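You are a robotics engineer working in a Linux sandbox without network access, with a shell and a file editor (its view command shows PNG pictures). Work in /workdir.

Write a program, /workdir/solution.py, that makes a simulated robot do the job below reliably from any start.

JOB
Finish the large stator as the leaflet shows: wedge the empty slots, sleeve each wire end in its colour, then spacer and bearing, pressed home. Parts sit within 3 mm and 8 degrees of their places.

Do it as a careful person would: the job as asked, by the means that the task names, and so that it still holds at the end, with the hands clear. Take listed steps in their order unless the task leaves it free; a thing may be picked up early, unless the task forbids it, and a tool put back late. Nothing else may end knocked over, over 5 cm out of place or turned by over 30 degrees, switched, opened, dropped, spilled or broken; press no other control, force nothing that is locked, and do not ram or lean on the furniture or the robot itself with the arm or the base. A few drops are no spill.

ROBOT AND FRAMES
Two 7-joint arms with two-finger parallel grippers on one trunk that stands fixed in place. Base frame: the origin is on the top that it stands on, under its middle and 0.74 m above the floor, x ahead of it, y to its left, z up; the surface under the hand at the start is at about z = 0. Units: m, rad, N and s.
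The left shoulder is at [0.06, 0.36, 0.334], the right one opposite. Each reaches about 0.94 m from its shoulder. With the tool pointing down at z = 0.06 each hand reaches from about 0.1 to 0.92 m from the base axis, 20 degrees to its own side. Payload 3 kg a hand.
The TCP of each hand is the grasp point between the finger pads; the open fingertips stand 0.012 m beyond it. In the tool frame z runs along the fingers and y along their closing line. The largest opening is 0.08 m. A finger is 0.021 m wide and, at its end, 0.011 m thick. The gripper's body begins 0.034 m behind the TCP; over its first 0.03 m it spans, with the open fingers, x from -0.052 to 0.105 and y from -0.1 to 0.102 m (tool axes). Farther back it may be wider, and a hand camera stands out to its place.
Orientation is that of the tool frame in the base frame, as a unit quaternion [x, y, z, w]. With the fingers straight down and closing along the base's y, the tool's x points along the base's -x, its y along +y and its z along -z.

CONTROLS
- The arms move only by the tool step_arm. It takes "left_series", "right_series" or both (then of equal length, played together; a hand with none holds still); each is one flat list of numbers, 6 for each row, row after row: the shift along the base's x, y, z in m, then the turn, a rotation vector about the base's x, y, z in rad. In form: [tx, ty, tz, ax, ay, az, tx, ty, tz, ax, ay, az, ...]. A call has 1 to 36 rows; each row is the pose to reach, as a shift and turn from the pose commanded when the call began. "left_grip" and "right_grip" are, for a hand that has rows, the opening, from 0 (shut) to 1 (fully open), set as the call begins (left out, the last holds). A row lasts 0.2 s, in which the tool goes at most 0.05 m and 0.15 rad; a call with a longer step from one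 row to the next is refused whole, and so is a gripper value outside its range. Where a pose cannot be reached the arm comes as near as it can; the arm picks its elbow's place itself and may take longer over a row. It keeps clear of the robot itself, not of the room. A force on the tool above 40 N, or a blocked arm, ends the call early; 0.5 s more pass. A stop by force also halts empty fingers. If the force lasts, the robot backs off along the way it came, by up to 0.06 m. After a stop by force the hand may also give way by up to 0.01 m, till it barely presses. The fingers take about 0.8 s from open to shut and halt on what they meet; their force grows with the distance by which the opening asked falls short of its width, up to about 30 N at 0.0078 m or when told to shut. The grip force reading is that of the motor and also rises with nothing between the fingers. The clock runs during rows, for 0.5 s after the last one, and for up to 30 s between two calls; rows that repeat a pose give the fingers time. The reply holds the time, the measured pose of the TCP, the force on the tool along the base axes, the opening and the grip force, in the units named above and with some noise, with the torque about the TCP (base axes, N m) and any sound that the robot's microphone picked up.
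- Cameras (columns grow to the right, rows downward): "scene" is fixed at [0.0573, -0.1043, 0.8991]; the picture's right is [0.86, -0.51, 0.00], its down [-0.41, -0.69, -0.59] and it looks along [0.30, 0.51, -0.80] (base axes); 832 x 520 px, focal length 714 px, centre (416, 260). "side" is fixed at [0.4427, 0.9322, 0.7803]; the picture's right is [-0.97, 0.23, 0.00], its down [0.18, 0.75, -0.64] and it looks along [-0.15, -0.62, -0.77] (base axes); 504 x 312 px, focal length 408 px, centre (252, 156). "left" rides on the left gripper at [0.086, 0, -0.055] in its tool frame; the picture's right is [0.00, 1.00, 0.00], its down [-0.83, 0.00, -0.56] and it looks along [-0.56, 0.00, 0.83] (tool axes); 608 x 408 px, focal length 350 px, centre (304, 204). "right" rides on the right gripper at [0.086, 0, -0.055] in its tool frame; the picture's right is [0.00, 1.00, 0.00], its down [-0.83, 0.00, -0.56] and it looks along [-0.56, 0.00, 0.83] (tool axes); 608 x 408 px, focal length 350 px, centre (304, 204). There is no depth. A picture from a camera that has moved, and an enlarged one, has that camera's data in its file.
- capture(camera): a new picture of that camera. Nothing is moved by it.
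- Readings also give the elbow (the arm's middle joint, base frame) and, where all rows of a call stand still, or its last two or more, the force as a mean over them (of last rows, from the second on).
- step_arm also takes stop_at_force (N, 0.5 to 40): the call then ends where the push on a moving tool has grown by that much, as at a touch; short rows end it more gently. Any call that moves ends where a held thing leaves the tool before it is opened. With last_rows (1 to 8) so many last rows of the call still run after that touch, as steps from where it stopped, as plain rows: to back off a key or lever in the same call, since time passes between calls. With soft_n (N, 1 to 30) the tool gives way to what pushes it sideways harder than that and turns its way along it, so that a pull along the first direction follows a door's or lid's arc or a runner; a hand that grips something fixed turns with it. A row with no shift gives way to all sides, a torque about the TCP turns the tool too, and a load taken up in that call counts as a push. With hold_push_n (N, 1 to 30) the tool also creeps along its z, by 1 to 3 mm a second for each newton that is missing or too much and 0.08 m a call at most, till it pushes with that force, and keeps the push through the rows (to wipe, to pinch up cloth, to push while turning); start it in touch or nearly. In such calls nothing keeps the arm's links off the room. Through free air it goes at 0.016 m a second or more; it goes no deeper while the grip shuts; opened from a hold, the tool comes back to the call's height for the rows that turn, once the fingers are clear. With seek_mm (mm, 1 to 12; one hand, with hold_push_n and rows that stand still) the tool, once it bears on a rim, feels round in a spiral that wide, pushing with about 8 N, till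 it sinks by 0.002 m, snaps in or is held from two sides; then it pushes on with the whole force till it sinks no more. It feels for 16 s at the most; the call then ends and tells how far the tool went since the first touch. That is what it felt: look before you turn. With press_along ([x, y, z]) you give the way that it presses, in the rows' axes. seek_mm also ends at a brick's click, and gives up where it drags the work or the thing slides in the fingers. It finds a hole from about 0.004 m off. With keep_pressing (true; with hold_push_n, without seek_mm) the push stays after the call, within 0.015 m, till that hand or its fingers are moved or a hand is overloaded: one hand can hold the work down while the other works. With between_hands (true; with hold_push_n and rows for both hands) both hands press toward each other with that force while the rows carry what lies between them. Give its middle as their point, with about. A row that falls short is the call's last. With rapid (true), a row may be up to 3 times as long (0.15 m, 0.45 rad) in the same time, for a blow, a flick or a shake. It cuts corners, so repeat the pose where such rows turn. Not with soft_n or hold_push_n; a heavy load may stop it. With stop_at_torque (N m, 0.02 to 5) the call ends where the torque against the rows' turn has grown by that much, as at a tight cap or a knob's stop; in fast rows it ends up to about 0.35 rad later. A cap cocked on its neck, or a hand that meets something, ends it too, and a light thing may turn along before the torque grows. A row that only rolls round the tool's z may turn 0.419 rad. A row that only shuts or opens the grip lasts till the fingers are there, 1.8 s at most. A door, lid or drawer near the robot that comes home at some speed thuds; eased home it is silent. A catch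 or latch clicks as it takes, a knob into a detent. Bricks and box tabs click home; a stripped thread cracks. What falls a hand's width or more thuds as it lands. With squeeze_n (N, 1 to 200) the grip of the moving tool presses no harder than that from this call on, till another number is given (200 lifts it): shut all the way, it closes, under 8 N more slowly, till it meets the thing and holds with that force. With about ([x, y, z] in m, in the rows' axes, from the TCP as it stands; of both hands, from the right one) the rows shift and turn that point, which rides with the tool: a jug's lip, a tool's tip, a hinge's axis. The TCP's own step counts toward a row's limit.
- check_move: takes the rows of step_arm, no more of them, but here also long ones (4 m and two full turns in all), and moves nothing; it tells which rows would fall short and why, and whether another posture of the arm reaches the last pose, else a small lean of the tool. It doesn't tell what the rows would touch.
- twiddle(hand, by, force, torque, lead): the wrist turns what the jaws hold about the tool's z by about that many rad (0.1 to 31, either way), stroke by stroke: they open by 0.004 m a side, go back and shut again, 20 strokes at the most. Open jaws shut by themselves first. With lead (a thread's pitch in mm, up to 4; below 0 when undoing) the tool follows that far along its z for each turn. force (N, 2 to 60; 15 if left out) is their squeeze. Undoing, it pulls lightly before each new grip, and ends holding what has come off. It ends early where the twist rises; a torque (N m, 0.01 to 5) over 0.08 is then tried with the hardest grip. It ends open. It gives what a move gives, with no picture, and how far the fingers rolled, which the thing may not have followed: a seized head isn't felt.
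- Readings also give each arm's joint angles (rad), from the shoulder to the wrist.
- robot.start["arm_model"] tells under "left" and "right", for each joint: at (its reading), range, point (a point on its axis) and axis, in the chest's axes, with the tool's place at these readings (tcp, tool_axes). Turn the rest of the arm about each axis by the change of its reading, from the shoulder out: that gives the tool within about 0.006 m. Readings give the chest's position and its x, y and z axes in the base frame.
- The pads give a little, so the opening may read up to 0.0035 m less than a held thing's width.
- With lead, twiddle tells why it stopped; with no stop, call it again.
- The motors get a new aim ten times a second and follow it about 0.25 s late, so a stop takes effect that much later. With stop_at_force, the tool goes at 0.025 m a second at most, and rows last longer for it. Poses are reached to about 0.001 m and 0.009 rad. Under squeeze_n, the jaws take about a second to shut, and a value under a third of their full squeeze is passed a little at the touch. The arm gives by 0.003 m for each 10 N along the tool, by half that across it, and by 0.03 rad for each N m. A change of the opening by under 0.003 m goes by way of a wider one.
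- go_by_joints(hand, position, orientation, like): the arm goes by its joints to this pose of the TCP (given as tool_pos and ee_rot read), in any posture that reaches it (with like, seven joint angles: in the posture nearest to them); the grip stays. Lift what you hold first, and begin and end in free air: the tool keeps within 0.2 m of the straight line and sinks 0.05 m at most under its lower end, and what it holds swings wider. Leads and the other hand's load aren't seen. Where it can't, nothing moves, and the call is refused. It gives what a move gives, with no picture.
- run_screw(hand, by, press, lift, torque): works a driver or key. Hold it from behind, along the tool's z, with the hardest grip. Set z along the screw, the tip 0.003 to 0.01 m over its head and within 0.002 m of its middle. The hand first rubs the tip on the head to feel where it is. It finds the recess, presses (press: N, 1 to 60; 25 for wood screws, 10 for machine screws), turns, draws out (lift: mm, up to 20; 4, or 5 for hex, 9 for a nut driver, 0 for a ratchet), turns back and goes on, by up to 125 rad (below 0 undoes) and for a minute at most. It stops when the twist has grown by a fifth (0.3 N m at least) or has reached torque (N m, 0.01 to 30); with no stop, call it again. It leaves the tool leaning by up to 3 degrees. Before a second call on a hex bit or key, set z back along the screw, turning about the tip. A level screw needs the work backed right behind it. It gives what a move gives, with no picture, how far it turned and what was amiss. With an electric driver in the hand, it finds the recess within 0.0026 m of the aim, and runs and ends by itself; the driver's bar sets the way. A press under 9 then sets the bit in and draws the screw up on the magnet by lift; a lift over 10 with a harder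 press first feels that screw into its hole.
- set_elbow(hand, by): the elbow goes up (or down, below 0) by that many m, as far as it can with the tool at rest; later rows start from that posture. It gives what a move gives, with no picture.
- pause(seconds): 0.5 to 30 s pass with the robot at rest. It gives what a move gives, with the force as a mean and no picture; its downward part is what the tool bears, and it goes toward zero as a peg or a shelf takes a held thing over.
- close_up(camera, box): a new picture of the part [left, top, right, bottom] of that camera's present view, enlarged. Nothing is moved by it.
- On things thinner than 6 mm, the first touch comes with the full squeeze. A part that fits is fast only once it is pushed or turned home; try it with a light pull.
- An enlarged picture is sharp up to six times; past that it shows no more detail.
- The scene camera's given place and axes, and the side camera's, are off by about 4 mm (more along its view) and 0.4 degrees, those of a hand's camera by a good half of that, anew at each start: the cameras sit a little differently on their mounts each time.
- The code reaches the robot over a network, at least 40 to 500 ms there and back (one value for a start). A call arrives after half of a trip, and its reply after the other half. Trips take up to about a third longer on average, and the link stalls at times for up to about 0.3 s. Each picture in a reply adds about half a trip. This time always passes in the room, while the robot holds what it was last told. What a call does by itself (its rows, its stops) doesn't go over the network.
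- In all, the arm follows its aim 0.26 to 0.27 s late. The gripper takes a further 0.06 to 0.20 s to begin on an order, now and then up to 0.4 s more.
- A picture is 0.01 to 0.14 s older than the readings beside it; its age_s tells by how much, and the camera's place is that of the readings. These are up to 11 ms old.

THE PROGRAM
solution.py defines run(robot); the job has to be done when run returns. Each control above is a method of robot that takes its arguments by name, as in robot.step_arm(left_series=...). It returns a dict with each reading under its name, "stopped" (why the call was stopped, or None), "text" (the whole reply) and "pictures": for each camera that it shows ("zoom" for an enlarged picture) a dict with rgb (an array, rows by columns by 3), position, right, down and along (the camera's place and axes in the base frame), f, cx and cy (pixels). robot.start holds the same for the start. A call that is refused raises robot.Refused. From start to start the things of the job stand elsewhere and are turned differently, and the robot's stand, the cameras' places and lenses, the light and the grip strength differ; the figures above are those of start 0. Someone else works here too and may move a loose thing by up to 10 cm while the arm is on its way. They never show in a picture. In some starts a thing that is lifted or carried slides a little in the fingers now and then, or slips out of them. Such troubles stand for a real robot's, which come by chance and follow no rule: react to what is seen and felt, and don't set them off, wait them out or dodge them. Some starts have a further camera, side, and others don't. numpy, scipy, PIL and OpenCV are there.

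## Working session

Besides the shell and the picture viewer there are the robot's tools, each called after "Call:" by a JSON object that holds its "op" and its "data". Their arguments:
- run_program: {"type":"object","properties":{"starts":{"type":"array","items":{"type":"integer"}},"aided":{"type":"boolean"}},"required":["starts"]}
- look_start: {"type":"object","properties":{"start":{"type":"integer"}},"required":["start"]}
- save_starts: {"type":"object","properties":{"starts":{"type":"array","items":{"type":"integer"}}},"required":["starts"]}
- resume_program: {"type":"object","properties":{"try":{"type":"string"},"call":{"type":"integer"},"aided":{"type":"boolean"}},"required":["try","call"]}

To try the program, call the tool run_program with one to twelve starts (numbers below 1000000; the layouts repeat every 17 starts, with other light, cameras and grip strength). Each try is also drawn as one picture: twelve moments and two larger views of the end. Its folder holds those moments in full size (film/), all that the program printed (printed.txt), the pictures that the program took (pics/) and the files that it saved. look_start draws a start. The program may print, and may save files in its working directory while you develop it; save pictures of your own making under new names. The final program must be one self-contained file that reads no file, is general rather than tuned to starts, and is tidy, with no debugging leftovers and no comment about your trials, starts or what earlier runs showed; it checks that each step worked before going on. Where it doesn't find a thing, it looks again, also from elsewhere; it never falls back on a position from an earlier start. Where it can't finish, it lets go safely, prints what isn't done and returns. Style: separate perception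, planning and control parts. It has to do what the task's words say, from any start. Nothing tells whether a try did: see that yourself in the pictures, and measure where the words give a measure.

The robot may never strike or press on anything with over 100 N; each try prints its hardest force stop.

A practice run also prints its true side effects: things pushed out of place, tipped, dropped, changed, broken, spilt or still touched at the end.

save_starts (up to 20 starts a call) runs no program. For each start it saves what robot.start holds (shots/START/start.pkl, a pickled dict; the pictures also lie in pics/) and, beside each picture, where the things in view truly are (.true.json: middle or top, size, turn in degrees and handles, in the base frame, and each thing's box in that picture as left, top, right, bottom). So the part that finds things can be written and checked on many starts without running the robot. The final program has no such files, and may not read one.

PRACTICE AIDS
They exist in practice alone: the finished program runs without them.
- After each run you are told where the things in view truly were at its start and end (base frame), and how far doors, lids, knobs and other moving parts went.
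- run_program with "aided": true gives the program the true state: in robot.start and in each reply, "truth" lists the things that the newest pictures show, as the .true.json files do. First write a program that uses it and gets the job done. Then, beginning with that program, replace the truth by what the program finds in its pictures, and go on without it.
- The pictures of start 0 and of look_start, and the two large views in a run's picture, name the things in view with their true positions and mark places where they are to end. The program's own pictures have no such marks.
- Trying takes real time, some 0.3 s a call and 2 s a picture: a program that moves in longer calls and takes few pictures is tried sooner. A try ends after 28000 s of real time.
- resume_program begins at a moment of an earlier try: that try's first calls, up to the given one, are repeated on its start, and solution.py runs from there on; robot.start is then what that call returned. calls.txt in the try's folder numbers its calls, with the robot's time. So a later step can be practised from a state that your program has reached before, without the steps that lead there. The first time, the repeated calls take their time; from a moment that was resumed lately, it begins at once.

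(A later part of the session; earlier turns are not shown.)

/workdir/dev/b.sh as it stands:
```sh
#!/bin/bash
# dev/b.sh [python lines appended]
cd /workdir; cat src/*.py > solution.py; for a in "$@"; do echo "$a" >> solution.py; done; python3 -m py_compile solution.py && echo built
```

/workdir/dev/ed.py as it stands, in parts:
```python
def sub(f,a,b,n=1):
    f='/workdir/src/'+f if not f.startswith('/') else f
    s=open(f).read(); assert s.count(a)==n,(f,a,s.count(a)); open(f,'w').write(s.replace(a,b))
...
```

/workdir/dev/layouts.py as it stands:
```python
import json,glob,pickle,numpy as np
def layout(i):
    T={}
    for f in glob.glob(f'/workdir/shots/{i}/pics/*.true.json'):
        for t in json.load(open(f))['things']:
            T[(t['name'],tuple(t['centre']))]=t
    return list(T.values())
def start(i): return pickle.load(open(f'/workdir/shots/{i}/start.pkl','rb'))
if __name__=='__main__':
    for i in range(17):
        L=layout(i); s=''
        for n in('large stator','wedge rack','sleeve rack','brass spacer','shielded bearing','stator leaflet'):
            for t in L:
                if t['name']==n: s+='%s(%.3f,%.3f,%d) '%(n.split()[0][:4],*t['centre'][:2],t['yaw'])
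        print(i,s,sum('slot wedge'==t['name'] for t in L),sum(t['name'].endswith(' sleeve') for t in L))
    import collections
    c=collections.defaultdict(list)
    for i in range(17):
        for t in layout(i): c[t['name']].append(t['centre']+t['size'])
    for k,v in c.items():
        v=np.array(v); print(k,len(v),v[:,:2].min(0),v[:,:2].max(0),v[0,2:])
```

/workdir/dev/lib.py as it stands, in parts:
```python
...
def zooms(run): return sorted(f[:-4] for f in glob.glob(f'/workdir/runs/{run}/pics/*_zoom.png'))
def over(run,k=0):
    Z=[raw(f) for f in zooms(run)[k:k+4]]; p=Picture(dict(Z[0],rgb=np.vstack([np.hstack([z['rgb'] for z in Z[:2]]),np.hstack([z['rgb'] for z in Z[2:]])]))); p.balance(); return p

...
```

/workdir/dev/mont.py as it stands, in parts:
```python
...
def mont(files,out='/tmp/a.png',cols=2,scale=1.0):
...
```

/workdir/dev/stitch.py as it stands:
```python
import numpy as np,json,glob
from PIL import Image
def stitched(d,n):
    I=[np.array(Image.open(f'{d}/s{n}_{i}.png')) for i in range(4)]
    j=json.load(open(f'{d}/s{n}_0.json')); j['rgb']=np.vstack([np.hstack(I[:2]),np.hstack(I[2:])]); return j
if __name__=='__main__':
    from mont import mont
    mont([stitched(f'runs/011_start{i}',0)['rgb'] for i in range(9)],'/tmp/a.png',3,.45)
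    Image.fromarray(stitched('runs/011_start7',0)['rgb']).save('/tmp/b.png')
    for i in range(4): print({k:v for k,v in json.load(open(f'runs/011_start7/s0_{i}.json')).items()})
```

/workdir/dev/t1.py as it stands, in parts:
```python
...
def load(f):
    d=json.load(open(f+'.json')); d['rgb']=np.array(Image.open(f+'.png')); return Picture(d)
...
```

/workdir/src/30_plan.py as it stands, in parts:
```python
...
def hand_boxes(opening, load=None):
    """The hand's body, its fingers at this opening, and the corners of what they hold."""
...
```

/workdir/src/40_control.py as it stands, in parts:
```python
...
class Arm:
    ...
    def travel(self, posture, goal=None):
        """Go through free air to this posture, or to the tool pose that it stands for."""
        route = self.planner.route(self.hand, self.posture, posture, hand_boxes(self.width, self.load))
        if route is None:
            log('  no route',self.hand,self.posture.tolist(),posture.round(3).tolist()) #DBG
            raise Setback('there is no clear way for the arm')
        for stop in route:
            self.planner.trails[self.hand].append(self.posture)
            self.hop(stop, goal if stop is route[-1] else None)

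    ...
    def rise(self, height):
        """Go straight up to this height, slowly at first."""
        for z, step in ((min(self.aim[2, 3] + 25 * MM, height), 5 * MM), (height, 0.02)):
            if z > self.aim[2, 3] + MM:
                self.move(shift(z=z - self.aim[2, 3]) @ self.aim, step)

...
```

Call:
{"op": "resume_program", "data": {"try": "runs/035_start37", "call": 1}}

```text
start 37: the program ran to its end; ended at 52 s after 42 calls; force stops 0; side effects: none; picture: runs/036_start37/film.png
truly, at the start (base frame, m): red sleeve middle [0.155, 0.009, 0.03], turned -55.0 degrees; yellow sleeve middle [0.2, -0.056, 0.03], turned -55.0 degrees; blue sleeve middle [0.132, 0.042, 0.03], turned -55.0 degrees; black sleeve middle [0.178, -0.024, 0.03], turned -55.0 degrees; slot wedge middle [0.187, 0.283, 0.02], turned -86.0 degrees; slot wedge middle [0.19, 0.243, 0.02], turned -86.0 degrees; slot wedge middle [0.193, 0.203, 0.02], turned -86.0 degrees; slot wedge middle [0.196, 0.163, 0.02], turned -86.0 degrees; brass spacer middle [0.396, 0.227, 0.006], turned -20.0 degrees; shielded bearing middle [0.344, -0.072, 0.005], turned -5.0 degrees; stator leaflet middle [0.579, 0.084, 0.133], turned -88.0 degrees; large stator middle [0.31, 0.12, 0.061], turned -90.0 degrees; folded blue shorts middle [0.28, 0.633, 0.024], turned -89.0 degrees
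truly, at the end (base frame, m): red sleeve middle [0.155, 0.009, 0.03], turned -55.0 degrees; yellow sleeve middle [0.2, -0.056, 0.03], turned -55.0 degrees; blue sleeve middle [0.132, 0.042, 0.03], turned -55.0 degrees; black sleeve middle [0.178, -0.024, 0.03], turned -55.0 degrees; slot wedge middle [0.187, 0.283, 0.02], turned -86.0 degrees; slot wedge middle [0.19, 0.243, 0.02], turned -86.0 degrees; slot wedge middle [0.193, 0.203, 0.02], turned -86.0 degrees; slot wedge middle [0.196, 0.163, 0.02], turned -86.0 degrees; brass spacer middle [0.396, 0.227, 0.006], turned -20.0 degrees; shielded bearing middle [0.344, -0.072, 0.005], turned -5.0 degrees; stator leaflet middle [0.579, 0.084, 0.133], turned -88.0 degrees; large stator middle [0.31, 0.12, 0.061], turned -90.0 degrees
4] [0.01, -0.03, 0.0] 0.0799 None 
6 [433.8 460.3 418.7] [-0.7, 0.0, 0.5] [0.0, 0.0, 0.0] 0.0799 None 
7 [433.8 460.2 417.8] [0.0, -0.1, -0.5] [-0.02, 0.02, -0.01] 0.0799 None 
8 [433.7 460.2 417.8] [-0.5, 0.7, -0.2] [0.01, 0.01, 0.01] 0.0799 None 
9 [433.8 460.2 417.8] [-1.1, 0.5, -0.2] [0.01, 0.02, 0.03] 0.0799 None 
10 [432.9 460.8 416.7] [0.0, 0.5, -0.6] [-0.01, 0.01, 0.0] 0.0799 None 
11 [432.9 460.8 416.6] [0.0, 0.4, 0.1] [0.04, 0.01, 0.0] 0.0799 None 
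12 [433.5 461.6 416.7] [0.1, 0.4, 0.7] [-0.01, 0.01, 0.01] 0.0799 None 
13 [433.6 461.5 415.6] [-0.6, 0.2, -0.2] [-0.01, 0.0, 0.02] 0.0799 None 
14 [432.9 460.7 415.7] [0.0, -0.5, 0.5] [-0.01, 0.01, 0.01] 0.0799 None 
15 [432.9 460.7 415.6] [0.3, 0.0, -0.3] [-0.01, 0.01, 0.0] 0.0799 None 
16 [433.6 461.7 414.6] [0.9, 0.1, 0.0] [-0.01, -0.01, 0.02] 0.0799 None 
17 [433.8 460.1 414.4] [-0.7, 0.5, 0.2] [0.01, 0.03, 0.01] 0.0799 None 
18 [433.8 460.1 414.4] [0.2, 0.6, -0.1] [0.04, 0.02, -0.01] 0.0799 None 
19 [433.8 460.1 414.4] [0.5, -0.3, 0.2] [-0.01, 0.03, -0.02] 0.0799 None 
20 [433.8 460.1 414.4] [0.1, 0.3, 0.4] [0.0, -0.01, -0.01] 0.0799 None 
21 [433.  460.7 413.4] [-0.2, 0.1, 0.0] [-0.02, -0.05, 0.02] 0.0799 None 
22 [433.5 461.5 413.5] [0.1, -0.4, 0.4] [-0.01, 0.02, 0.0] 0.0799 None 
23 [433.5 461.5 413.5] [0.7, 0.1, 0.3] [0.0, -0.01, 0.01] 0.0799 None 
24 [433.5 461.5 413.5] [0.1, 0.2, 0.1] [0.01, -0.02, 0.01] 0.0799 None 
25 [433.  460.6 412.4] [-0.5, 0.1, -0.2] [0.0, 0.0, 0.01] 0.0799 None 
26 [433.  460.6 412.4] [1.2, 1.0, -0.1] [0.01, 0.0, 0.0] 0.0799 None 
27 [433.1 460.8 411.4] [0.5, -0.5, 0.3] [-0.03, 0.01, 0.01] 0.0799 None 
28 [433.1 460.8 411.5] [-0.5, 0.2, -0.5] [-0.03, -0.02, 0.0] 0.0799 None 
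29 [433.1 460.8 411.4] [-0.4, 0.7, 0.1] [-0.03, 0.01, -0.01] 0.0799 None 
30 [433.1 460.8 411.5] [1.1, 0.3, -0.1] [0.0, -0.01, -0.01] 0.0799 None 
31 [433.  460.8 410.6] [-0.2, 0.1, -0.6] [0.01, 0.04, 0.01] 0.0799 None 
32 [433.7 461.3 410.2] [-0.7, -0.9, 0.1] [-0.02, -0.02, 0.01] 0.0799 None 
33 [433.7 461.4 409.2] [-0.6, -0.2, 0.2] [0.0, -0.02, -0.03] 0.0799 None 
34 [433.6 461.4 409.2] [-0.1, 0.1, 0.0] [0.0, 0.0, 0.02] 0.0799 None 
35 [433.7 461.4 409.2] [-0.3, -0.9, -0.4] [0.02, 0.0, 0.03] 0.0799 None 
36 [433.4 461.3 408.3] [0.0, -0.8, 0.0] [0.01, 0.02, -0.02] 0.0799 None 
37 [433.  460.7 408.4] [0.4, -0.3, -0.3] [-0.01, 0.0, 0.0] 0.0799 None 
38 [433.  460.7 408.4] [-0.6, -0.3, -0.4] [-0.01, 0.02, 0.0] 0.0799 None 
39 [433.2 460.5 407.2] [0.2, -0.5, 1.3] [-0.02, -0.02, -0.01] 0.0799 None
```

Call:
{"op": "resume_program", "data": {"try": "runs/035_start28", "call": 372}}

```text
start 28: the program ran to its end; ended at 818 s after 39 calls; force stops 0; side effects: fs wedge is still touched; picture: runs/037_start28/film.png
truly, at the start (base frame, m): red sleeve middle [0.186, -0.079, 0.03], turned -60.0 degrees; yellow sleeve middle [0.227, -0.148, 0.03], turned -60.0 degrees; blue sleeve middle [0.166, -0.044, 0.03], turned -60.0 degrees; black sleeve middle [0.206, -0.113, 0.03], turned -60.0 degrees; slot wedge middle [0.283, 0.373, 0.02], turned -78.0 degrees; slot wedge middle [0.292, 0.334, 0.02], turned -78.0 degrees; slot wedge middle [0.3, 0.295, 0.02], turned -78.0 degrees; slot wedge middle [0.309, 0.256, 0.02], turned -78.0 degrees; brass spacer middle [0.371, 0.291, 0.006], turned 90.0 degrees; shielded bearing middle [0.294, -0.034, 0.005], turned 100.0 degrees; stator leaflet middle [0.578, 0.045, 0.133], turned -86.0 degrees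; folded blue shorts middle [0.28, 0.633, 0.024], turned -89.0 degrees; folded grey shorts middle [0.274, 0.625, 0.008], turned -91.0 degrees; large stator middle [0.31, 0.12, 0.061], turned -90.0 degrees; wedge rack middle [0.296, 0.315, 0.008], turned -78.0 degrees; sleeve rack middle [0.196, -0.096, 0.014], turned -60.0 degrees
truly, at the end (base frame, m): red sleeve middle [0.284, 0.145, 0.094], turned 105.0 degrees; yellow sleeve middle [0.285, 0.095, 0.094], turned -66.0 degrees; blue sleeve middle [0.336, 0.095, 0.094], turned -15.0 degrees; black sleeve middle [0.336, 0.145, 0.094], turned 14.0 degrees; slot wedge middle [0.39, -0.358, 0.449], turned 46.0 degrees; slot wedge middle [0.31, 0.175, 0.059], turned 91.0 degrees; slot wedge middle [0.366, 0.12, 0.059], turned -2.0 degrees; slot wedge middle [0.254, 0.12, 0.059], turned -180.0 degrees; brass spacer middle [0.31, 0.12, 0.083], turned 11.0 degrees; shielded bearing middle [0.31, 0.12, 0.094], turned 140.0 degrees; large stator middle [0.31, 0.12, 0.061], turned -90.0 degrees; wedge rack middle [0.296, 0.315, 0.008], turned -78.0 degrees; sleeve rack middle [0.196, -0.095, 0.014], turned -60.0 degrees; stator leaflet middle [0.578, 0.045, 0.133], turned -86.0 degrees; large red bearing middle [0.215, -0.29, 0.006], turned -90.0 degrees; upper motor cover middle [0.365, -0.305, 0.021], turned -70.0 degrees
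02, 0.06] 0.0155 None 
3 [310.6 120.2 113.2] [-0.3, -0.2, -1.3] [0.02, 0.01, 0.01] 0.0155 None 
4 [310.6 120.3 113.1] [0.4, 0.8, -1.3] [0.01, 0.02, 0.02] 0.0155 None 
5 [310.6 120.2 113.1] [-0.9, 0.0, 0.8] [-0.01, 0.0, 0.0] 0.0155 None 
6 [310.6 120.3 113.1] [-0.4, 0.2, -0.4] [0.0, 0.01, 0.02] 0.0155 None 
7 [310.6 120.3 113.1] [0.0, -0.2, -0.3] [0.01, 0.02, 0.01] 0.0155 None 
8 [310.6 120.3 113.2] [0.0, -0.5, 0.1] [-0.01, 0.02, 0.01] 0.0155 None 
9 [309.6 120.6 112.4] [0.8, -0.2, 0.6] [-0.01, 0.01, 0.0] 0.0156 None 
10 [309.6 120.6 112.4] [-0.2, -0.1, 1.2] [0.0, -0.01, 0.02] 0.0156 None 
11 [310.1 119.6 111.4] [-0.4, -0.2, 0.6] [-0.01, -0.01, -0.04] 0.0155 None heard: snap
12 [310.1 119.6 111.4] [0.2, 0.0, 0.6] [0.01, -0.06, 0.0] 0.0155 None 
13 [310.1 119.6 111.4] [-0.5, 0.2, -0.1] [-0.03, 0.01, -0.02] 0.0155 None 
14 [310.2 119.6 111.4] [-0.2, 1.7, 2.3] [0.01, -0.03, 0.01] 0.0154 None 
15 [310.2 119.6 111.4] [-0.7, 0.8, 3.4] [-0.01, -0.01, 0.02] 0.0154 None 
16 [310.2 119.6 111.4] [-0.1, 1.2, 3.7] [0.04, 0.02, 0.02] 0.0154 None 
17 [310.2 119.6 111.4] [-0.8, 0.9, 2.6] [0.02, 0.0, 0.04] 0.0155 None 
18 [310.2 119.6 111.3] [1.0, 2.0, 5.0] [0.04, -0.01, 0.0] 0.0154 None 
19 [310.1 119.6 111.3] [1.6, 1.1, 5.8] [0.0, -0.01, 0.01] 0.0154 None 
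20 [310.2 119.5 111.3] [-2.0, 2.9, 8.3] [0.06, 0.03, 0.01] 0.0154 None 
21 [310.2 119.5 111.3] [-1.3, 1.1, 7.7] [0.06, 0.06, 0.0] 0.0154 None 
22 [310.2 119.5 111.3] [-1.7, 2.8, 8.8] [0.06, 0.07, -0.02] 0.0154 None 
23 [310.2 119.5 111.3] [-2.5, 2.7, 12.0] [0.09, 0.04, -0.04] 0.0154 None 
24 [310.3 119.5 111.3] [-3.4, 2.4, 11.5] [0.06, 0.02, 0.01] 0.0154 None 
25 [310.3 119.5 111.3] [-3.0, 3.1, 11.3] [0.04, 0.04, -0.04] 0.0154 None 
26 [310.3 119.5 111.3] [-2.9, 3.0, 11.7] [0.04, 0.04, 0.01] 0.0154 None 
27 [310.3 119.4 111.3] [-2.8, 2.8, 12.0] [0.05, 0.01, 0.02] 0.0154 None 
28 [310.3 119.4 111.3] [-2.4, 2.5, 12.2] [0.08, 0.03, -0.01] 0.0154 None 
29 [310.3 119.4 111.3] [-3.3, 3.9, 15.4] [0.11, 0.03, 0.01] 0.0154 None 
30 [310.3 119.4 111.3] [-4.1, 3.6, 14.9] [0.04, 0.0, -0.02] 0.0154 None 
31 [310.4 119.4 111.3] [-0.5, 3.1, 16.9] [0.1, 0.05, -0.03] 0.0154 None 
32 [310.5 119.3 111.3] [-0.9, 3.5, 17.1] [0.1, 0.05, -0.03] 0.0154 None 
33 [310.5 119.2 111.3] [-1.7, 3.4, 16.8] [0.11, 0.08, -0.01] 0.0154 None 
34 [310.6 119.2 111.3] [-1.8, 3.7, 19.7] [0.09, 0.1, 0.01] 0.0154 None 
35 [310.7 119.1 111.1] [-0.7, 2.9, 19.6] [0.11, 0.05, 0.0] 0.0154 None 
36 [310.8 119.  111.1] [-4.0, 1.6, 21.8] [0.09, 0.1, 0.05] 0.0155 None
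```

```bash
cd /workdir; cat > solution.py <<'E'
import numpy as np
def run(robot):
    r=robot.start
    print(np.round(np.array(r['left_tool_pos'])*1e3,1))
    r=robot.step_arm(left_series=[float(v) for k in range(1,23) for v in (0,0,-0.013/22*k,0,0,0)],stop_at_force=15)
    print(r['text'])
    r=robot.pause(seconds=1); print(r['left_contact_force'],r['left_tool_pos'])
    robot.step_arm(left_series=[0,0,0.01,0,0,0,0,0,0.03,0,0,0])
E
```

```text
(no output)
```

Call:
{"op": "resume_program", "data": {"try": "runs/035_start28", "call": 372}}

```text
start 28: the program ran to its end; ended at 775 s after 3 calls; force stops 0; side effects: fs wedge is still touched; picture: runs/038_start28/film.png
truly, at the start (base frame, m): red sleeve middle [0.186, -0.079, 0.03], turned -60.0 degrees; yellow sleeve middle [0.227, -0.148, 0.03], turned -60.0 degrees; blue sleeve middle [0.166, -0.044, 0.03], turned -60.0 degrees; black sleeve middle [0.206, -0.113, 0.03], turned -60.0 degrees; slot wedge middle [0.283, 0.373, 0.02], turned -78.0 degrees; slot wedge middle [0.292, 0.334, 0.02], turned -78.0 degrees; slot wedge middle [0.3, 0.295, 0.02], turned -78.0 degrees; slot wedge middle [0.309, 0.256, 0.02], turned -78.0 degrees; brass spacer middle [0.371, 0.291, 0.006], turned 90.0 degrees; shielded bearing middle [0.294, -0.034, 0.005], turned 100.0 degrees; stator leaflet middle [0.578, 0.045, 0.133], turned -86.0 degrees; folded blue shorts middle [0.28, 0.633, 0.024], turned -89.0 degrees; folded grey shorts middle [0.274, 0.625, 0.008], turned -91.0 degrees; large stator middle [0.31, 0.12, 0.061], turned -90.0 degrees; wedge rack middle [0.296, 0.315, 0.008], turned -78.0 degrees; sleeve rack middle [0.196, -0.096, 0.014], turned -60.0 degrees
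truly, at the end (base frame, m): red sleeve middle [0.284, 0.145, 0.094], turned 105.0 degrees; yellow sleeve middle [0.285, 0.095, 0.094], turned -66.0 degrees; blue sleeve middle [0.336, 0.095, 0.094], turned -15.0 degrees; black sleeve middle [0.336, 0.145, 0.094], turned 14.0 degrees; slot wedge middle [0.39, -0.358, 0.449], turned 46.0 degrees; slot wedge middle [0.31, 0.175, 0.059], turned 91.0 degrees; slot wedge middle [0.365, 0.12, 0.059], turned -2.0 degrees; slot wedge middle [0.254, 0.12, 0.059], turned 180.0 degrees; brass spacer middle [0.31, 0.12, 0.083], turned 11.0 degrees; shielded bearing middle [0.31, 0.12, 0.094], turned 140.0 degrees; large stator middle [0.31, 0.12, 0.061], turned -90.0 degrees; wedge rack middle [0.296, 0.315, 0.008], turned -78.0 degrees; stator leaflet middle [0.578, 0.045, 0.133], turned -86.0 degrees; sleeve rack middle [0.196, -0.095, 0.014], turned -60.0 degrees; yellow screwdriver middle [0.455, -0.582, 0.083], turned -90.0 degrees; upper motor cover middle [0.365, -0.305, 0.021], turned -70.0 degrees
[310.3 119.2 115.1]
time: 771.9
left_tool_pos: [0.3099, 0.12, 0.1115]
left_ee_rot: [0.708, 0.706, -0.001, -0.001]
left_contact_force: [-0.5, 0.5, -0.3]
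left_torque: [-0.03, -0.01, -0.03]
left_width: 0.0155
left_grasp_force: 0.1
left_joint angles: [0.768, -0.079, -0.003, 2.894, 0.002, 0.328, -0.812]
left_elbow: [0.1023, 0.3207, 0.6601]
right_tool_pos: [0.3868, -0.3601, 0.467]
right_ee_rot: [-0.389, 0.92, -0.02, 0.043]
right_contact_force: [-1.1, 0.8, -0.3]
right_torque: [0.01, 0.0, 0.04]
right_width: 0.0099
right_grasp_force: 37.8
right_joint angles: [0.017, -0.803, -0.012, 2.452, -0.01, 1.396, -0.791]
right_elbow: [-0.1117, -0.3635, 0.6147]
left joints allow a turn about the tool's z of: [2.793, -2.967]
chest position: [-0.0001, -0.0, 0.3339]
chest axes: [[1.0, 0.0, 0.0], [0.0, 1.0, 0.0], [0.0, 0.0, 1.0]]
heard: snap
stopped in row 16 (left hand): the force on the tool changed by as much as was asked; the commanded pose now lies on the row's line, as far along as the tool got
[0.8, -0.2, -0.5] [0.3109, 0.1196, 0.1112]
```

```bash
cd /workdir; grep -c HEARD runs/033*/log.txt; grep -E "STRESS|FORCED|^press|TRUE-est|^ ?(RELOCATE)? ?(brass|steel|yellow|wedge)|HEARD|SETBACK" runs/033_start1/log.txt | cut -c1-160; grep -l "tilt 1[78][0-9]" runs/0*/log.txt
```

```text
runs/033_start0/log.txt:2
runs/033_start1/log.txt:3
runs/033_start2/log.txt:3
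runs/033_start3/log.txt:2
runs/033_start4/log.txt:1
runs/033_start6/log.txt:2
runs/033_start7/log.txt:2
runs/033_start8/log.txt:3
STRESS {'white': 1, 'yellow': 1, 'steel': 1}
 wedge at 270 degrees left 1.83 tilt 18 18 w 3  t 49.8
FORCED DROP white [0.254 0.593 0.179]
  HEARD heard: thud t 105.9
SETBACK wedge at 270 degrees forced t 107.1 tcp [0.253 0.593 0.179] w 0.0497
 wedge at 270 degrees left 2.83 tilt -18 -18 w 11  t 178.4
    TRUE-est [-0.1 -0.4  0.3] tilt 1 est tilt 0.4
 yellow sleeve left 1.54 tilt -12 -12 w 7  t 223.7
FORCED DROP yellow [0.407 0.245 0.181]
  HEARD heard: thud t 249.9
SETBACK yellow sleeve forced t 251.1 tcp [0.408 0.246 0.181] w 0.0505
 yellow sleeve left 3.74 tilt -18 -18 w 7  t 330.8
SETBACK yellow sleeve the part is not where it was seen t 354.1 tcp [0.406 0.244 0.046] w 0.0164
 yellow sleeve left 3.72 tilt 18 18 w 7  t 427.0
    TRUE-est [-0.1 -0.1  0.8] tilt 1 est tilt 0.2
    TRUE-est [-0.6 -0.1  1.5] tilt 1 est tilt 0.3
 brass spacer left 1.05 tilt 18 18 w 22  t 480.6
    TRUE-est [ 0.1  0.  -0.2] tilt 0 est tilt 0.6
    TRUE-est [ 0.4 -0.5 -0.3] tilt 1 est tilt 0.7
    TRUE-est [ 0.2  0.  -0.9] tilt 0 est tilt 0.1
    TRUE-est [ 0.9  0.2 -1.1] tilt 1 est tilt 0.6
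press brass spacer 0.08 True False tilt 0
 steel bearing left 3.21 tilt 40 40 w 32  t 572.5
FORCED DROP steel [0.312 0.371 0.186]
  HEARD heard: thud t 598.6
SETBACK steel bearing forced t 599.8 tcp [0.312 0.371 0.186] w 0.0506
 steel bearing left 5.24 tilt 40 40 w 32  t 636.3
    TRUE-est [-0.9  0.2  1.6] tilt 180 est tilt 0.6
press steel bearing 0.33 True False tilt 12
runs/033_start1/log.txt
runs/033_start2/log.txt
runs/033_start7/log.txt
```

```bash
cd /workdir; ls shots | head -30; python3 - <<'E'
import json,glob
f=sorted(glob.glob('/workdir/shots/0/**/*scene*.true.json',recursive=True))[0]
d=json.load(open(f))
T=d['things'] if isinstance(d,dict) and 'things' in d else d
print(d.keys() if isinstance(d,dict) else '')
for t in T:
    print(t)
E
```

```text
0
1
10
11
12
13
14
15
16
2
3
4
5
6
7
8
9
dict_keys(['time_s', 'things'])
{'name': 'red sleeve', 'centre': [0.407, 0.211, 0.03], 'size': [0.007, 0.007, 0.032], 'yaw': -78.0, 'tilt': 0, 'foot_top_z': [0.014, 0.046], 'box': [521, 368, 528, 383]}
{'name': 'yellow sleeve', 'centre': [0.424, 0.133, 0.03], 'size': [0.007, 0.007, 0.032], 'yaw': -78.0, 'tilt': 0, 'foot_top_z': [0.014, 0.046], 'box': [566, 408, 575, 423]}
{'name': 'blue sleeve', 'centre': [0.398, 0.25, 0.03], 'size': [0.007, 0.007, 0.032], 'yaw': -78.0, 'tilt': 0, 'foot_top_z': [0.014, 0.046], 'box': [499, 349, 506, 364]}
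{'name': 'black sleeve', 'centre': [0.415, 0.172, 0.03], 'size': [0.007, 0.007, 0.032], 'yaw': -78.0, 'tilt': 0, 'foot_top_z': [0.014, 0.046], 'box': [543, 387, 551, 402]}
{'name': 'slot wedge', 'centre': [0.414, 0.618, 0.02], 'size': [0.003, 0.011, 0.028], 'yaw': -110.0, 'tilt': 0, 'foot_top_z': [0.006, 0.034], 'box': [380, 181, 387, 190]}
{'name': 'slot wedge', 'centre': [0.4, 0.581, 0.02], 'size': [0.003, 0.011, 0.028], 'yaw': -110.0, 'tilt': 0, 'foot_top_z': [0.006, 0.034], 'box': [383, 198, 391, 208]}
{'name': 'slot wedge', 'centre': [0.386, 0.543, 0.02], 'size': [0.003, 0.011, 0.028], 'yaw': -110.0, 'tilt': 0, 'foot_top_z': [0.006, 0.034], 'box': [387, 217, 395, 227]}
{'name': 'slot wedge', 'centre': [0.373, 0.506, 0.02], 'size': [0.003, 0.011, 0.028], 'yaw': -110.0, 'tilt': 0, 'foot_top_z': [0.006, 0.034], 'box': [391, 236, 399, 246]}
{'name': 'brass spacer', 'centre': [0.215, 0.593, 0.006], 'size': [0.022, 0.022, 0.012], 'yaw': 100.0, 'tilt': 0, 'foot_top_z': [0.0, 0.012], 'box': [274, 244, 289, 259]}
{'name': 'shielded bearing', 'centre': [0.463, 0.315, 0.005], 'size': [0.032, 0.032, 0.01], 'yaw': -26.0, 'tilt': 0, 'foot_top_z': [0.0, 0.01], 'box': [501, 301, 523, 322]}
{'name': 'large stator', 'centre': [0.36, 0.37, 0.061], 'size': [0.125, 0.125, 0.108], 'yaw': -90.0, 'tilt': 0, 'foot_top_z': [0.007, 0.115], 'box': [390, 251, 478, 336]}
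{'name': 'wedge rack', 'centre': [0.393, 0.562, 0.008], 'size': [0.16, 0.044, 0.016], 'yaw': -110.0, 'tilt': 0, 'foot_top_z': [0.0, 0.016], 'box': [369, 179, 412, 263]}
{'name': 'upper motor cover', 'centre': [0.415, -0.055, 0.021], 'size': [0.165, 0.168, 0.042], 'yaw': -70.0, 'tilt': 0, 'foot_top_z': [0.0, 0.042], 'box': [591, 484, 712, 520]}
{'name': 'cover screw', 'centre': [0.505, -0.235, 0.041], 'size': [0.009, 0.009, 0.016], 'yaw': -90.0, 'tilt': 0, 'foot_top_z': [0.033, 0.049]}
{'name': 'stator leaflet', 'centre': [0.641, 0.367, 0.133], 'size': [0.42, 0.193, 0.265], 'yaw': -89.0, 'tilt': 0, 'foot_top_z': [0.0, 0.265], 'box': [462, 21, 750, 368]}
{'name': 'ceiling fan motor leaflet', 'centre': [0.637, -0.28, 0.133], 'size': [0.42, 0.193, 0.265], 'yaw': -90.0, 'tilt': 0, 'foot_top_z': [0.0, 0.265], 'box': [743, 441, 832, 520]}
```

```bash
cd /workdir; ls runs/033_start1/*.jpg | tail -22; cat dev/mont.py; grep -n "tilt 1[78][0-9]" runs/033_start[127]/log.txt | cut -c1-170; ls runs/033_start1/pics | tail -5
```

```text
runs/033_start1/d057_stator.jpg
runs/033_start1/d058_held.jpg
runs/033_start1/d059_stator.jpg
runs/033_start1/d060_held.jpg
runs/033_start1/d061_stator.jpg
runs/033_start1/d062_part.jpg
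runs/033_start1/d063_part.jpg
runs/033_start1/d064_setback.jpg
runs/033_start1/d065_survey.jpg
runs/033_start1/d066_calib.jpg
runs/033_start1/d067_calib.jpg
runs/033_start1/d068_calib.jpg
runs/033_start1/d069_calib.jpg
runs/033_start1/d070_part.jpg
runs/033_start1/d071_part.jpg
runs/033_start1/d072_stator.jpg
runs/033_start1/d073_held.jpg
runs/033_start1/d074_stator.jpg
runs/033_start1/d075_calib.jpg
runs/033_start1/d076_calib.jpg
runs/033_start1/d077_calib.jpg
runs/033_start1/d078_calib.jpg
import sys
from PIL import Image, ImageDraw
def mont(files,out='/tmp/a.png',cols=2,scale=1.0):
    ims=[Image.open(f) if isinstance(f,str) else Image.fromarray(f) for f in files]
    w,h=int(ims[0].size[0]*scale),int(ims[0].size[1]*scale)
    W=Image.new('RGB',(w*cols,h*((len(ims)+cols-1)//cols)))
    for n,im in enumerate(ims):
        im=im.convert('RGB').resize((w,h),Image.LANCZOS)
        if isinstance(files[n],str): ImageDraw.Draw(im).text((3,3),files[n].split('/')[-1],fill=(255,255,0))
        W.paste(im,(w*(n%cols),h*(n//cols)))
    W.save(out)
if __name__=='__main__':
    mont(sys.argv[4:],sys.argv[1],int(sys.argv[2]),float(sys.argv[3]))
runs/033_start1/log.txt:156:    TRUE-est [-0.9  0.2  1.6] tilt 180 est tilt 0.6
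runs/033_start2/log.txt:110:    TRUE-est [-0.3 -0.1  0.7] tilt 180 est tilt 0.4
runs/033_start7/log.txt:103:    TRUE-est [ 1.3 -1.8 -0.7] tilt 179 est tilt 0.1
runs/033_start7/log.txt:107:    TRUE-est [ 1.2 -1.7 -0.7] tilt 179 est tilt 0.2
380_zoom.png
383_zoom.json
383_zoom.png
386_zoom.json
386_zoom.png
```

```bash
cd /workdir; python3 - <<'E'
exec(open('dev/lib.py').read())
Z=zooms('033_start1')
print([z.split('/')[-1] for z in Z[-26:]])
mont([z+'.png' for z in Z[-22:-4]],'/tmp/a.png',5,0.55)
E
grep -n -B8 "tilt 1[78][0-9]" runs/033_start[27]/log.txt | cut -c1-150 | grep -E "held|TRUE|left|right"
```

```text
['271_zoom', '272_zoom', '277_zoom', '278_zoom', '283_zoom', '284_zoom', '297_zoom', '308_zoom', '311_zoom', '323_zoom', '324_zoom', '325_zoom', '326_zoom', '329_zoom', '332_zoom', '335_zoom', '339_zoom', '344_zoom', '347_zoom', '355_zoom', '356_zoom', '368_zoom', '377_zoom', '380_zoom', '383_zoom', '386_zoom']
runs/033_start2/log.txt-106-  held0 [-0.3  -0.    0.84] [-0. -0. -0.]
runs/033_start2/log.txt-108-  held spacer False (0.54, array([ 0.01, -0.01,  0.09]), array([ 0.1, -0.4,  0. ])) (0.5, array([-0.02,  0.08,  0.13]), ar
runs/033_start2/log.txt:110:    TRUE-est [-0.3 -0.1  0.7] tilt 180 est tilt 0.4
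runs/033_start7/log.txt-99-  held0 [-1.82  0.    0.01] [ 0.  -0.3 -0. ]
runs/033_start7/log.txt-101-  held sleeve False (0.86, array([-0.03, -0.09, -0.02]), array([ 0.1,  0. , -0. ])) (0.87, array([ 0.02, -0.11, -0.09]), a
runs/033_start7/log.txt:103:    TRUE-est [ 1.3 -1.8 -0.7] tilt 179 est tilt 0.1
runs/033_start7/log.txt-105-  held sleeve True (0.82, array([0.01, 0.02, 0.01]), array([ 0., -0., -0.])) (0.82, array([ 0.06,  0.  , -0.05]), array([ 
runs/033_start7/log.txt:107:    TRUE-est [ 1.2 -1.7 -0.7] tilt 179 est tilt 0.2
```

View /tmp/a.png

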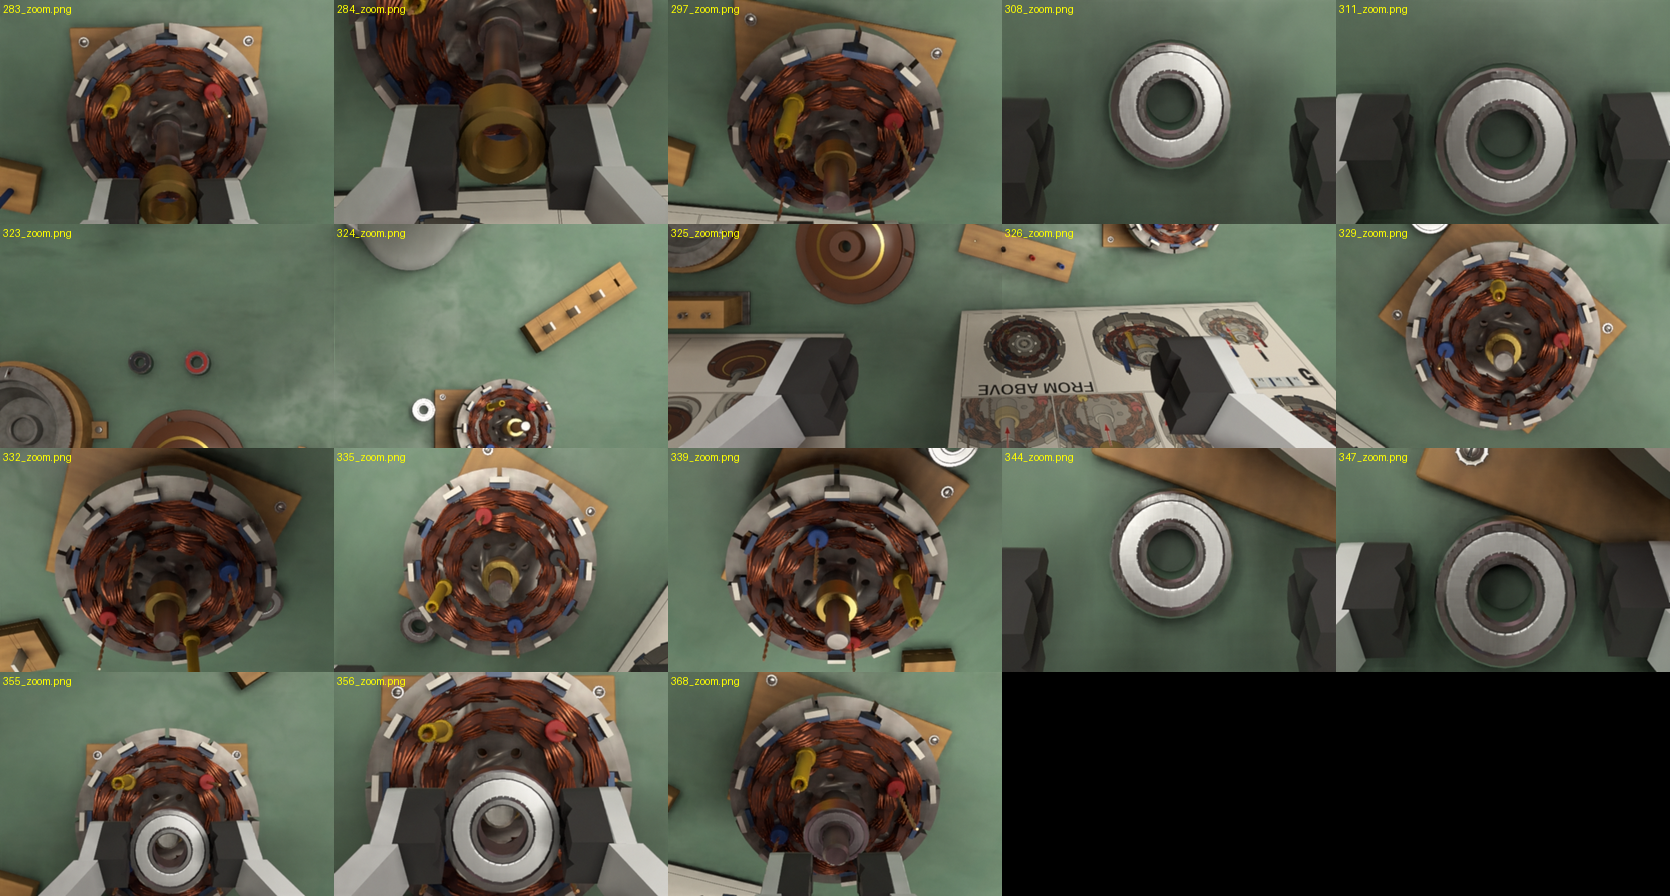

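```bash
cd /workdir; ls runs/033_start7/*.jpg | sed 's/.*\///' | tr '\n' ' '; echo; grep -E "STRESS|FORCED|^press|TRUE-est|^ ?(RELOCATE)? ?(brass|steel|yellow|wedge|red|blue|black)|SETBACK" runs/033_start7/log.txt | cut -c1-130; python3 - <<'E'
exec(open('dev/lib.py').read())
Z=zooms('033_start7')
print(len(Z))
mont([z+'.png' for z in Z[:]],'/tmp/a.png',10,0.28)
E
```

```text
d001_survey.jpg d002_calib.jpg d003_calib.jpg d004_calib.jpg d005_calib.jpg d006_calib.jpg d007_calib.jpg d008_calib.jpg d009_calib.jpg d010_part.jpg d011_part.jpg d012_setback.jpg d013_survey.jpg d014_calib.jpg d015_calib.jpg d016_calib.jpg d017_calib.jpg d018_search.jpg d019_loose.jpg d020_loose.jpg d021_part.jpg d022_part.jpg d023_part.jpg d024_part.jpg d025_stator.jpg d026_held.jpg d027_stator.jpg d028_setback.jpg d029_survey.jpg d030_calib.jpg d031_calib.jpg d032_calib.jpg d033_calib.jpg d034_part.jpg d035_part.jpg d036_setback.jpg d037_survey.jpg d038_calib.jpg d039_calib.jpg d040_calib.jpg d041_calib.jpg d042_search.jpg d043_loose.jpg d044_loose.jpg d045_part.jpg d046_part.jpg d047_part.jpg d048_part.jpg d049_stator.jpg d050_held.jpg d051_held.jpg d052_stator.jpg d053_part.jpg d054_part.jpg d055_setback.jpg d056_survey.jpg d057_calib.jpg d058_calib.jpg d059_calib.jpg d060_calib.jpg d061_setback.jpg d062_survey.jpg d063_calib.jpg d064_calib.jpg d065_calib.jpg d066_calib.jpg d067_search.jpg d068_setback.jpg d069_survey.jpg d070_calib.jpg d071_calib.jpg d072_calib.jpg d073_calib.jpg d074_search.jpg d075_setback.jpg 
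STRESS {'white': 1, 'blue': 1, 'brass': 1}
 wedge at 270 degrees right 3.33 tilt 0 0 w 11  t 45.6
FORCED DROP white [0.328 0.298 0.194]
SETBACK wedge at 270 degrees forced t 141.8 tcp [0.328 0.299 0.195] w 0.0503
RELOCATE wedge at 270 degrees left 10.58 tilt 32 32 w 11 side t 223.6
 wedge at 270 degrees left 5.67 tilt 35 -55 w 11 side t 300.7
    TRUE-est [ 0.3 -0.9 -0.9] tilt 0 est tilt 1.0
SETBACK wedge at 270 degrees the part is not seen in its seat t 356.3 tcp [0.311 0.098 0.18 ] w 0.0273
 blue sleeve left 2.31 tilt 23 23 w 7  t 398.1
FORCED DROP blue [0.163 0.092 0.183]
SETBACK blue sleeve forced t 436.4 tcp [0.163 0.092 0.183] w 0.0501
RELOCATE blue sleeve left 10.1 tilt 8 8 w 32 side t 502.0
 blue sleeve left 3.75 tilt 45 -45 w 7 side t 573.3
    TRUE-est [ 1.3 -1.8 -0.7] tilt 179 est tilt 0.1
    TRUE-est [ 1.2 -1.7 -0.7] tilt 179 est tilt 0.2
RELOCATE brass spacer left 9.77 tilt 52 52 w 22  t 628.8
SETBACK brass spacer the grip missed t 670.5 tcp [0.127 0.246 0.02 ] w 0.032
SETBACK brass spacer neither hand can bring the part there t 712.1 tcp [0.318 0.176 0.188] w 0.0802
SETBACK brass spacer neither hand can bring the part there t 776.8 tcp [0.426 0.25  0.457] w 0.0802
SETBACK brass spacer neither hand can bring the part there t 837.4 tcp [0.426 0.25  0.457] w 0.0802
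101
```

View /tmp/a.png

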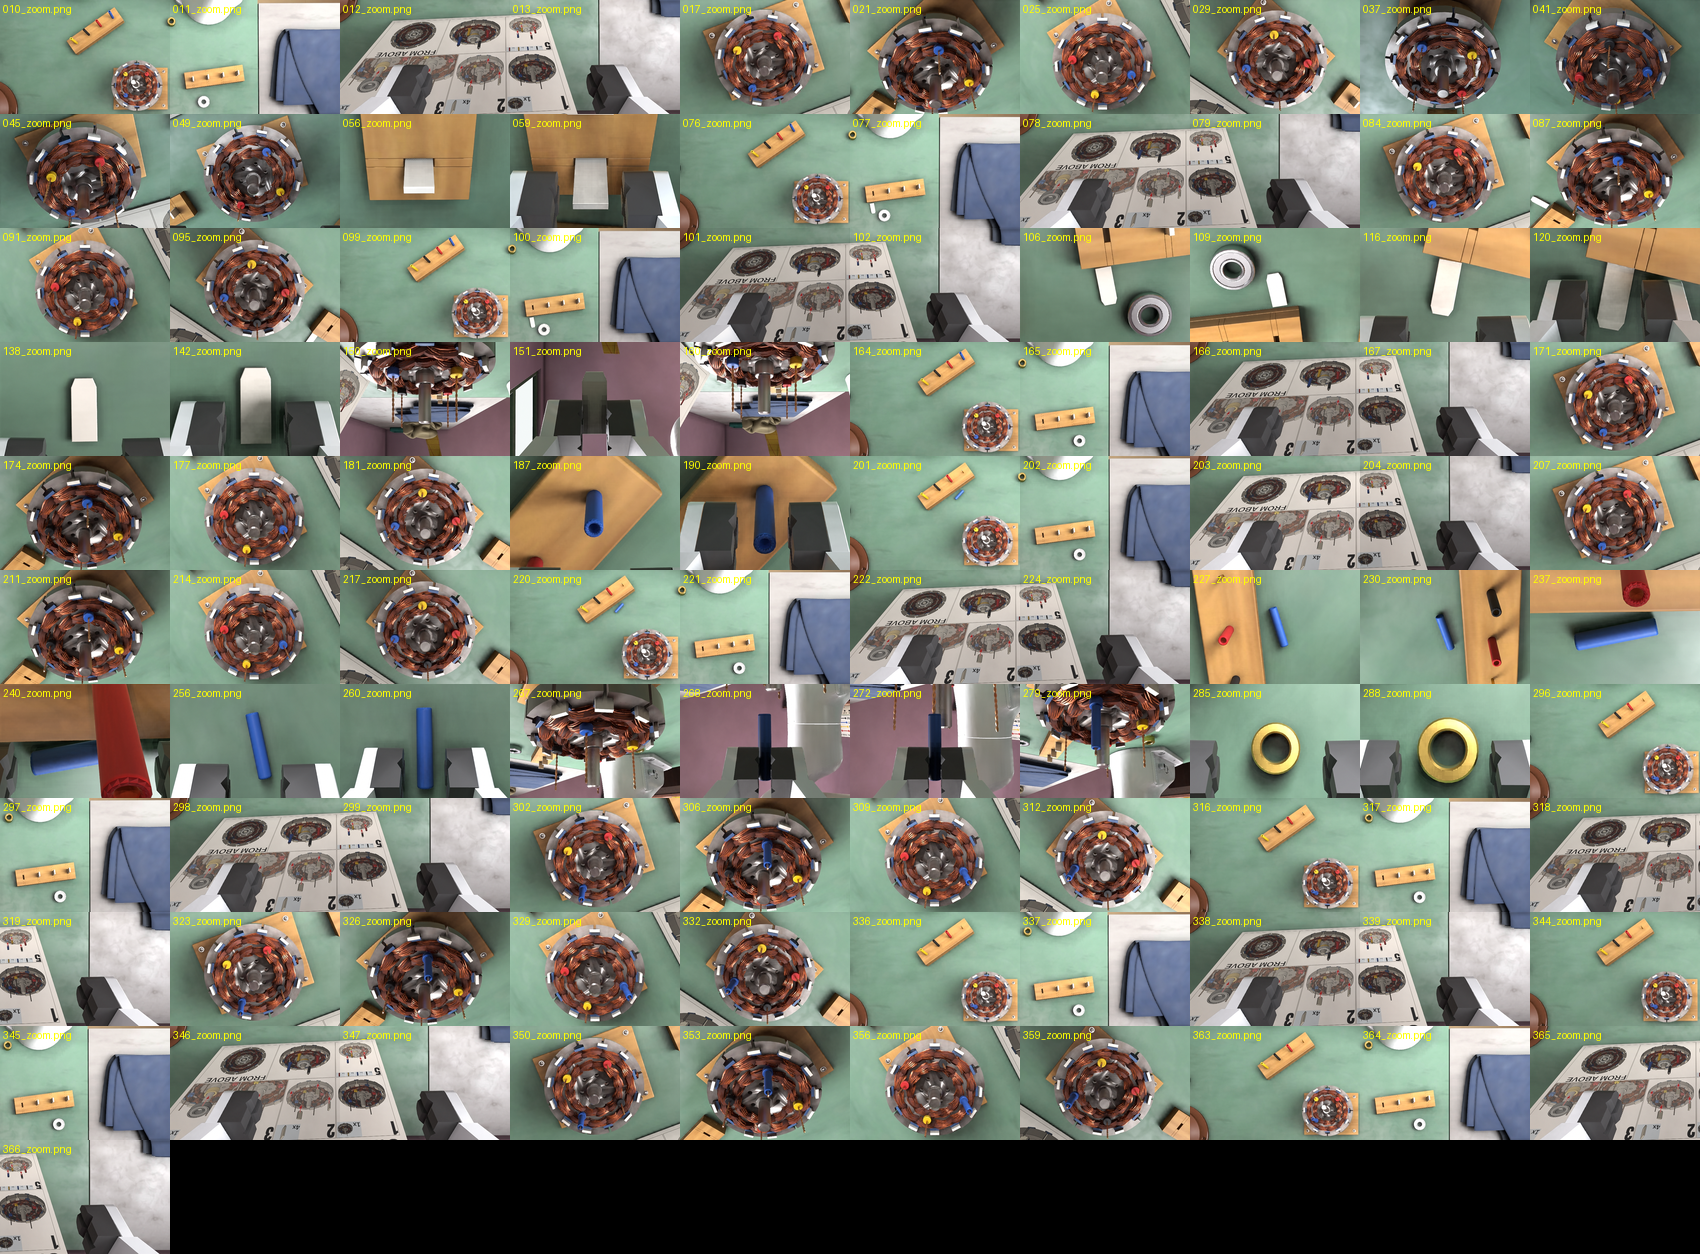

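```bash
cd /workdir; python3 - <<'E'
exec(open('dev/lib.py').read())
P='runs/033_start7/pics/%s_zoom.png'
def crop(n,x,y,w=300,h=200):
    im=Image.open(P%n).convert('RGB').crop((x-w//2,y-h//2,x+w//2,y+h//2)).resize((600,400),Image.LANCZOS)
    return np.clip((np.array(im)/255.)**0.6*255,0,255).astype(np.uint8)
mont([crop('187',300,230),crop('190',305,280),crop('260',305,200,480,320),crop('237',305,220,420,280),crop('306',312,215,150,100),crop('272',305,180,330,220)],'/tmp/a.png',3,0.9)
E
```

```text
(no output)
```

View /tmp/a.png

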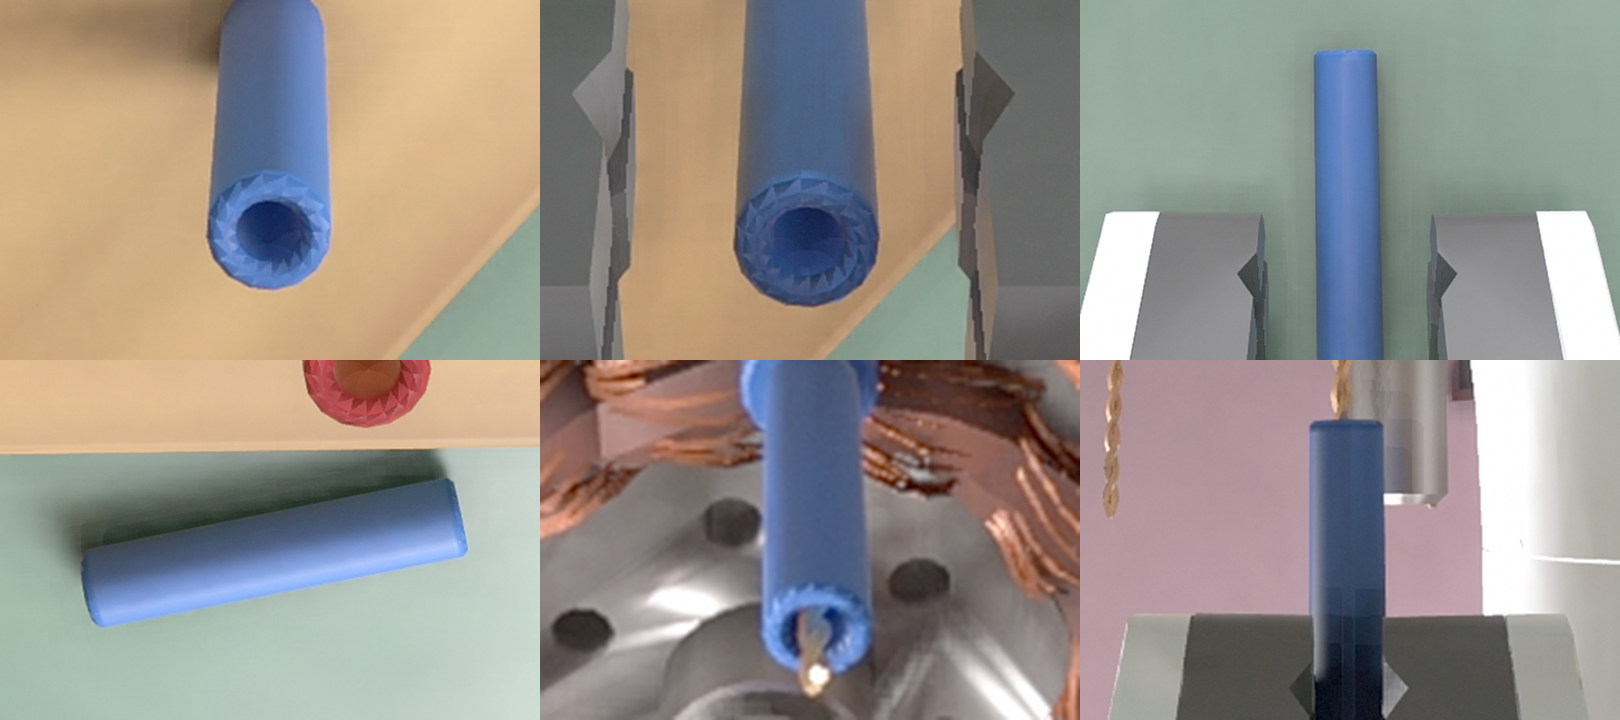

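```bash
cd /workdir
python3 - <<'E'
exec(open('/workdir/dev/ed.py').read())
sub('40_control.py','''        route = self.planner.route(self.hand, self.posture, posture, hand_boxes(self.width, self.load))
        if route is None:
''','''        boxes = hand_boxes(self.width, self.load)
        route = self.planner.route(self.hand, self.posture, posture, boxes)
        if route is None and self.aim[2, 3] < TRAVEL_HEIGHT - MM:      # there may be one from higher up
            log('  rising for a route') #DBG
            self.rise(TRAVEL_HEIGHT)
            route = self.planner.route(self.hand, self.posture, posture, boxes)
        if route is None:
''')
E
cat dev/ed.py; grep -n "rising" src/40_control.py; dev/b.sh
```

```text
def sub(f,a,b,n=1):
    f='/workdir/src/'+f if not f.startswith('/') else f
    s=open(f).read(); assert s.count(a)==n,(f,a,s.count(a)); open(f,'w').write(s.replace(a,b))
def between(f,a,b,new):
    f='/workdir/src/'+f if not f.startswith('/') else f
    s=open(f).read(); assert s.count(a)==1,(f,a,s.count(a)); i=s.index(a); j=s.index(b,i+len(a)) if b else len(s); open(f,'w').write(s[:i]+new+s[j:])
56:            log('  rising for a route') #DBG
built
```

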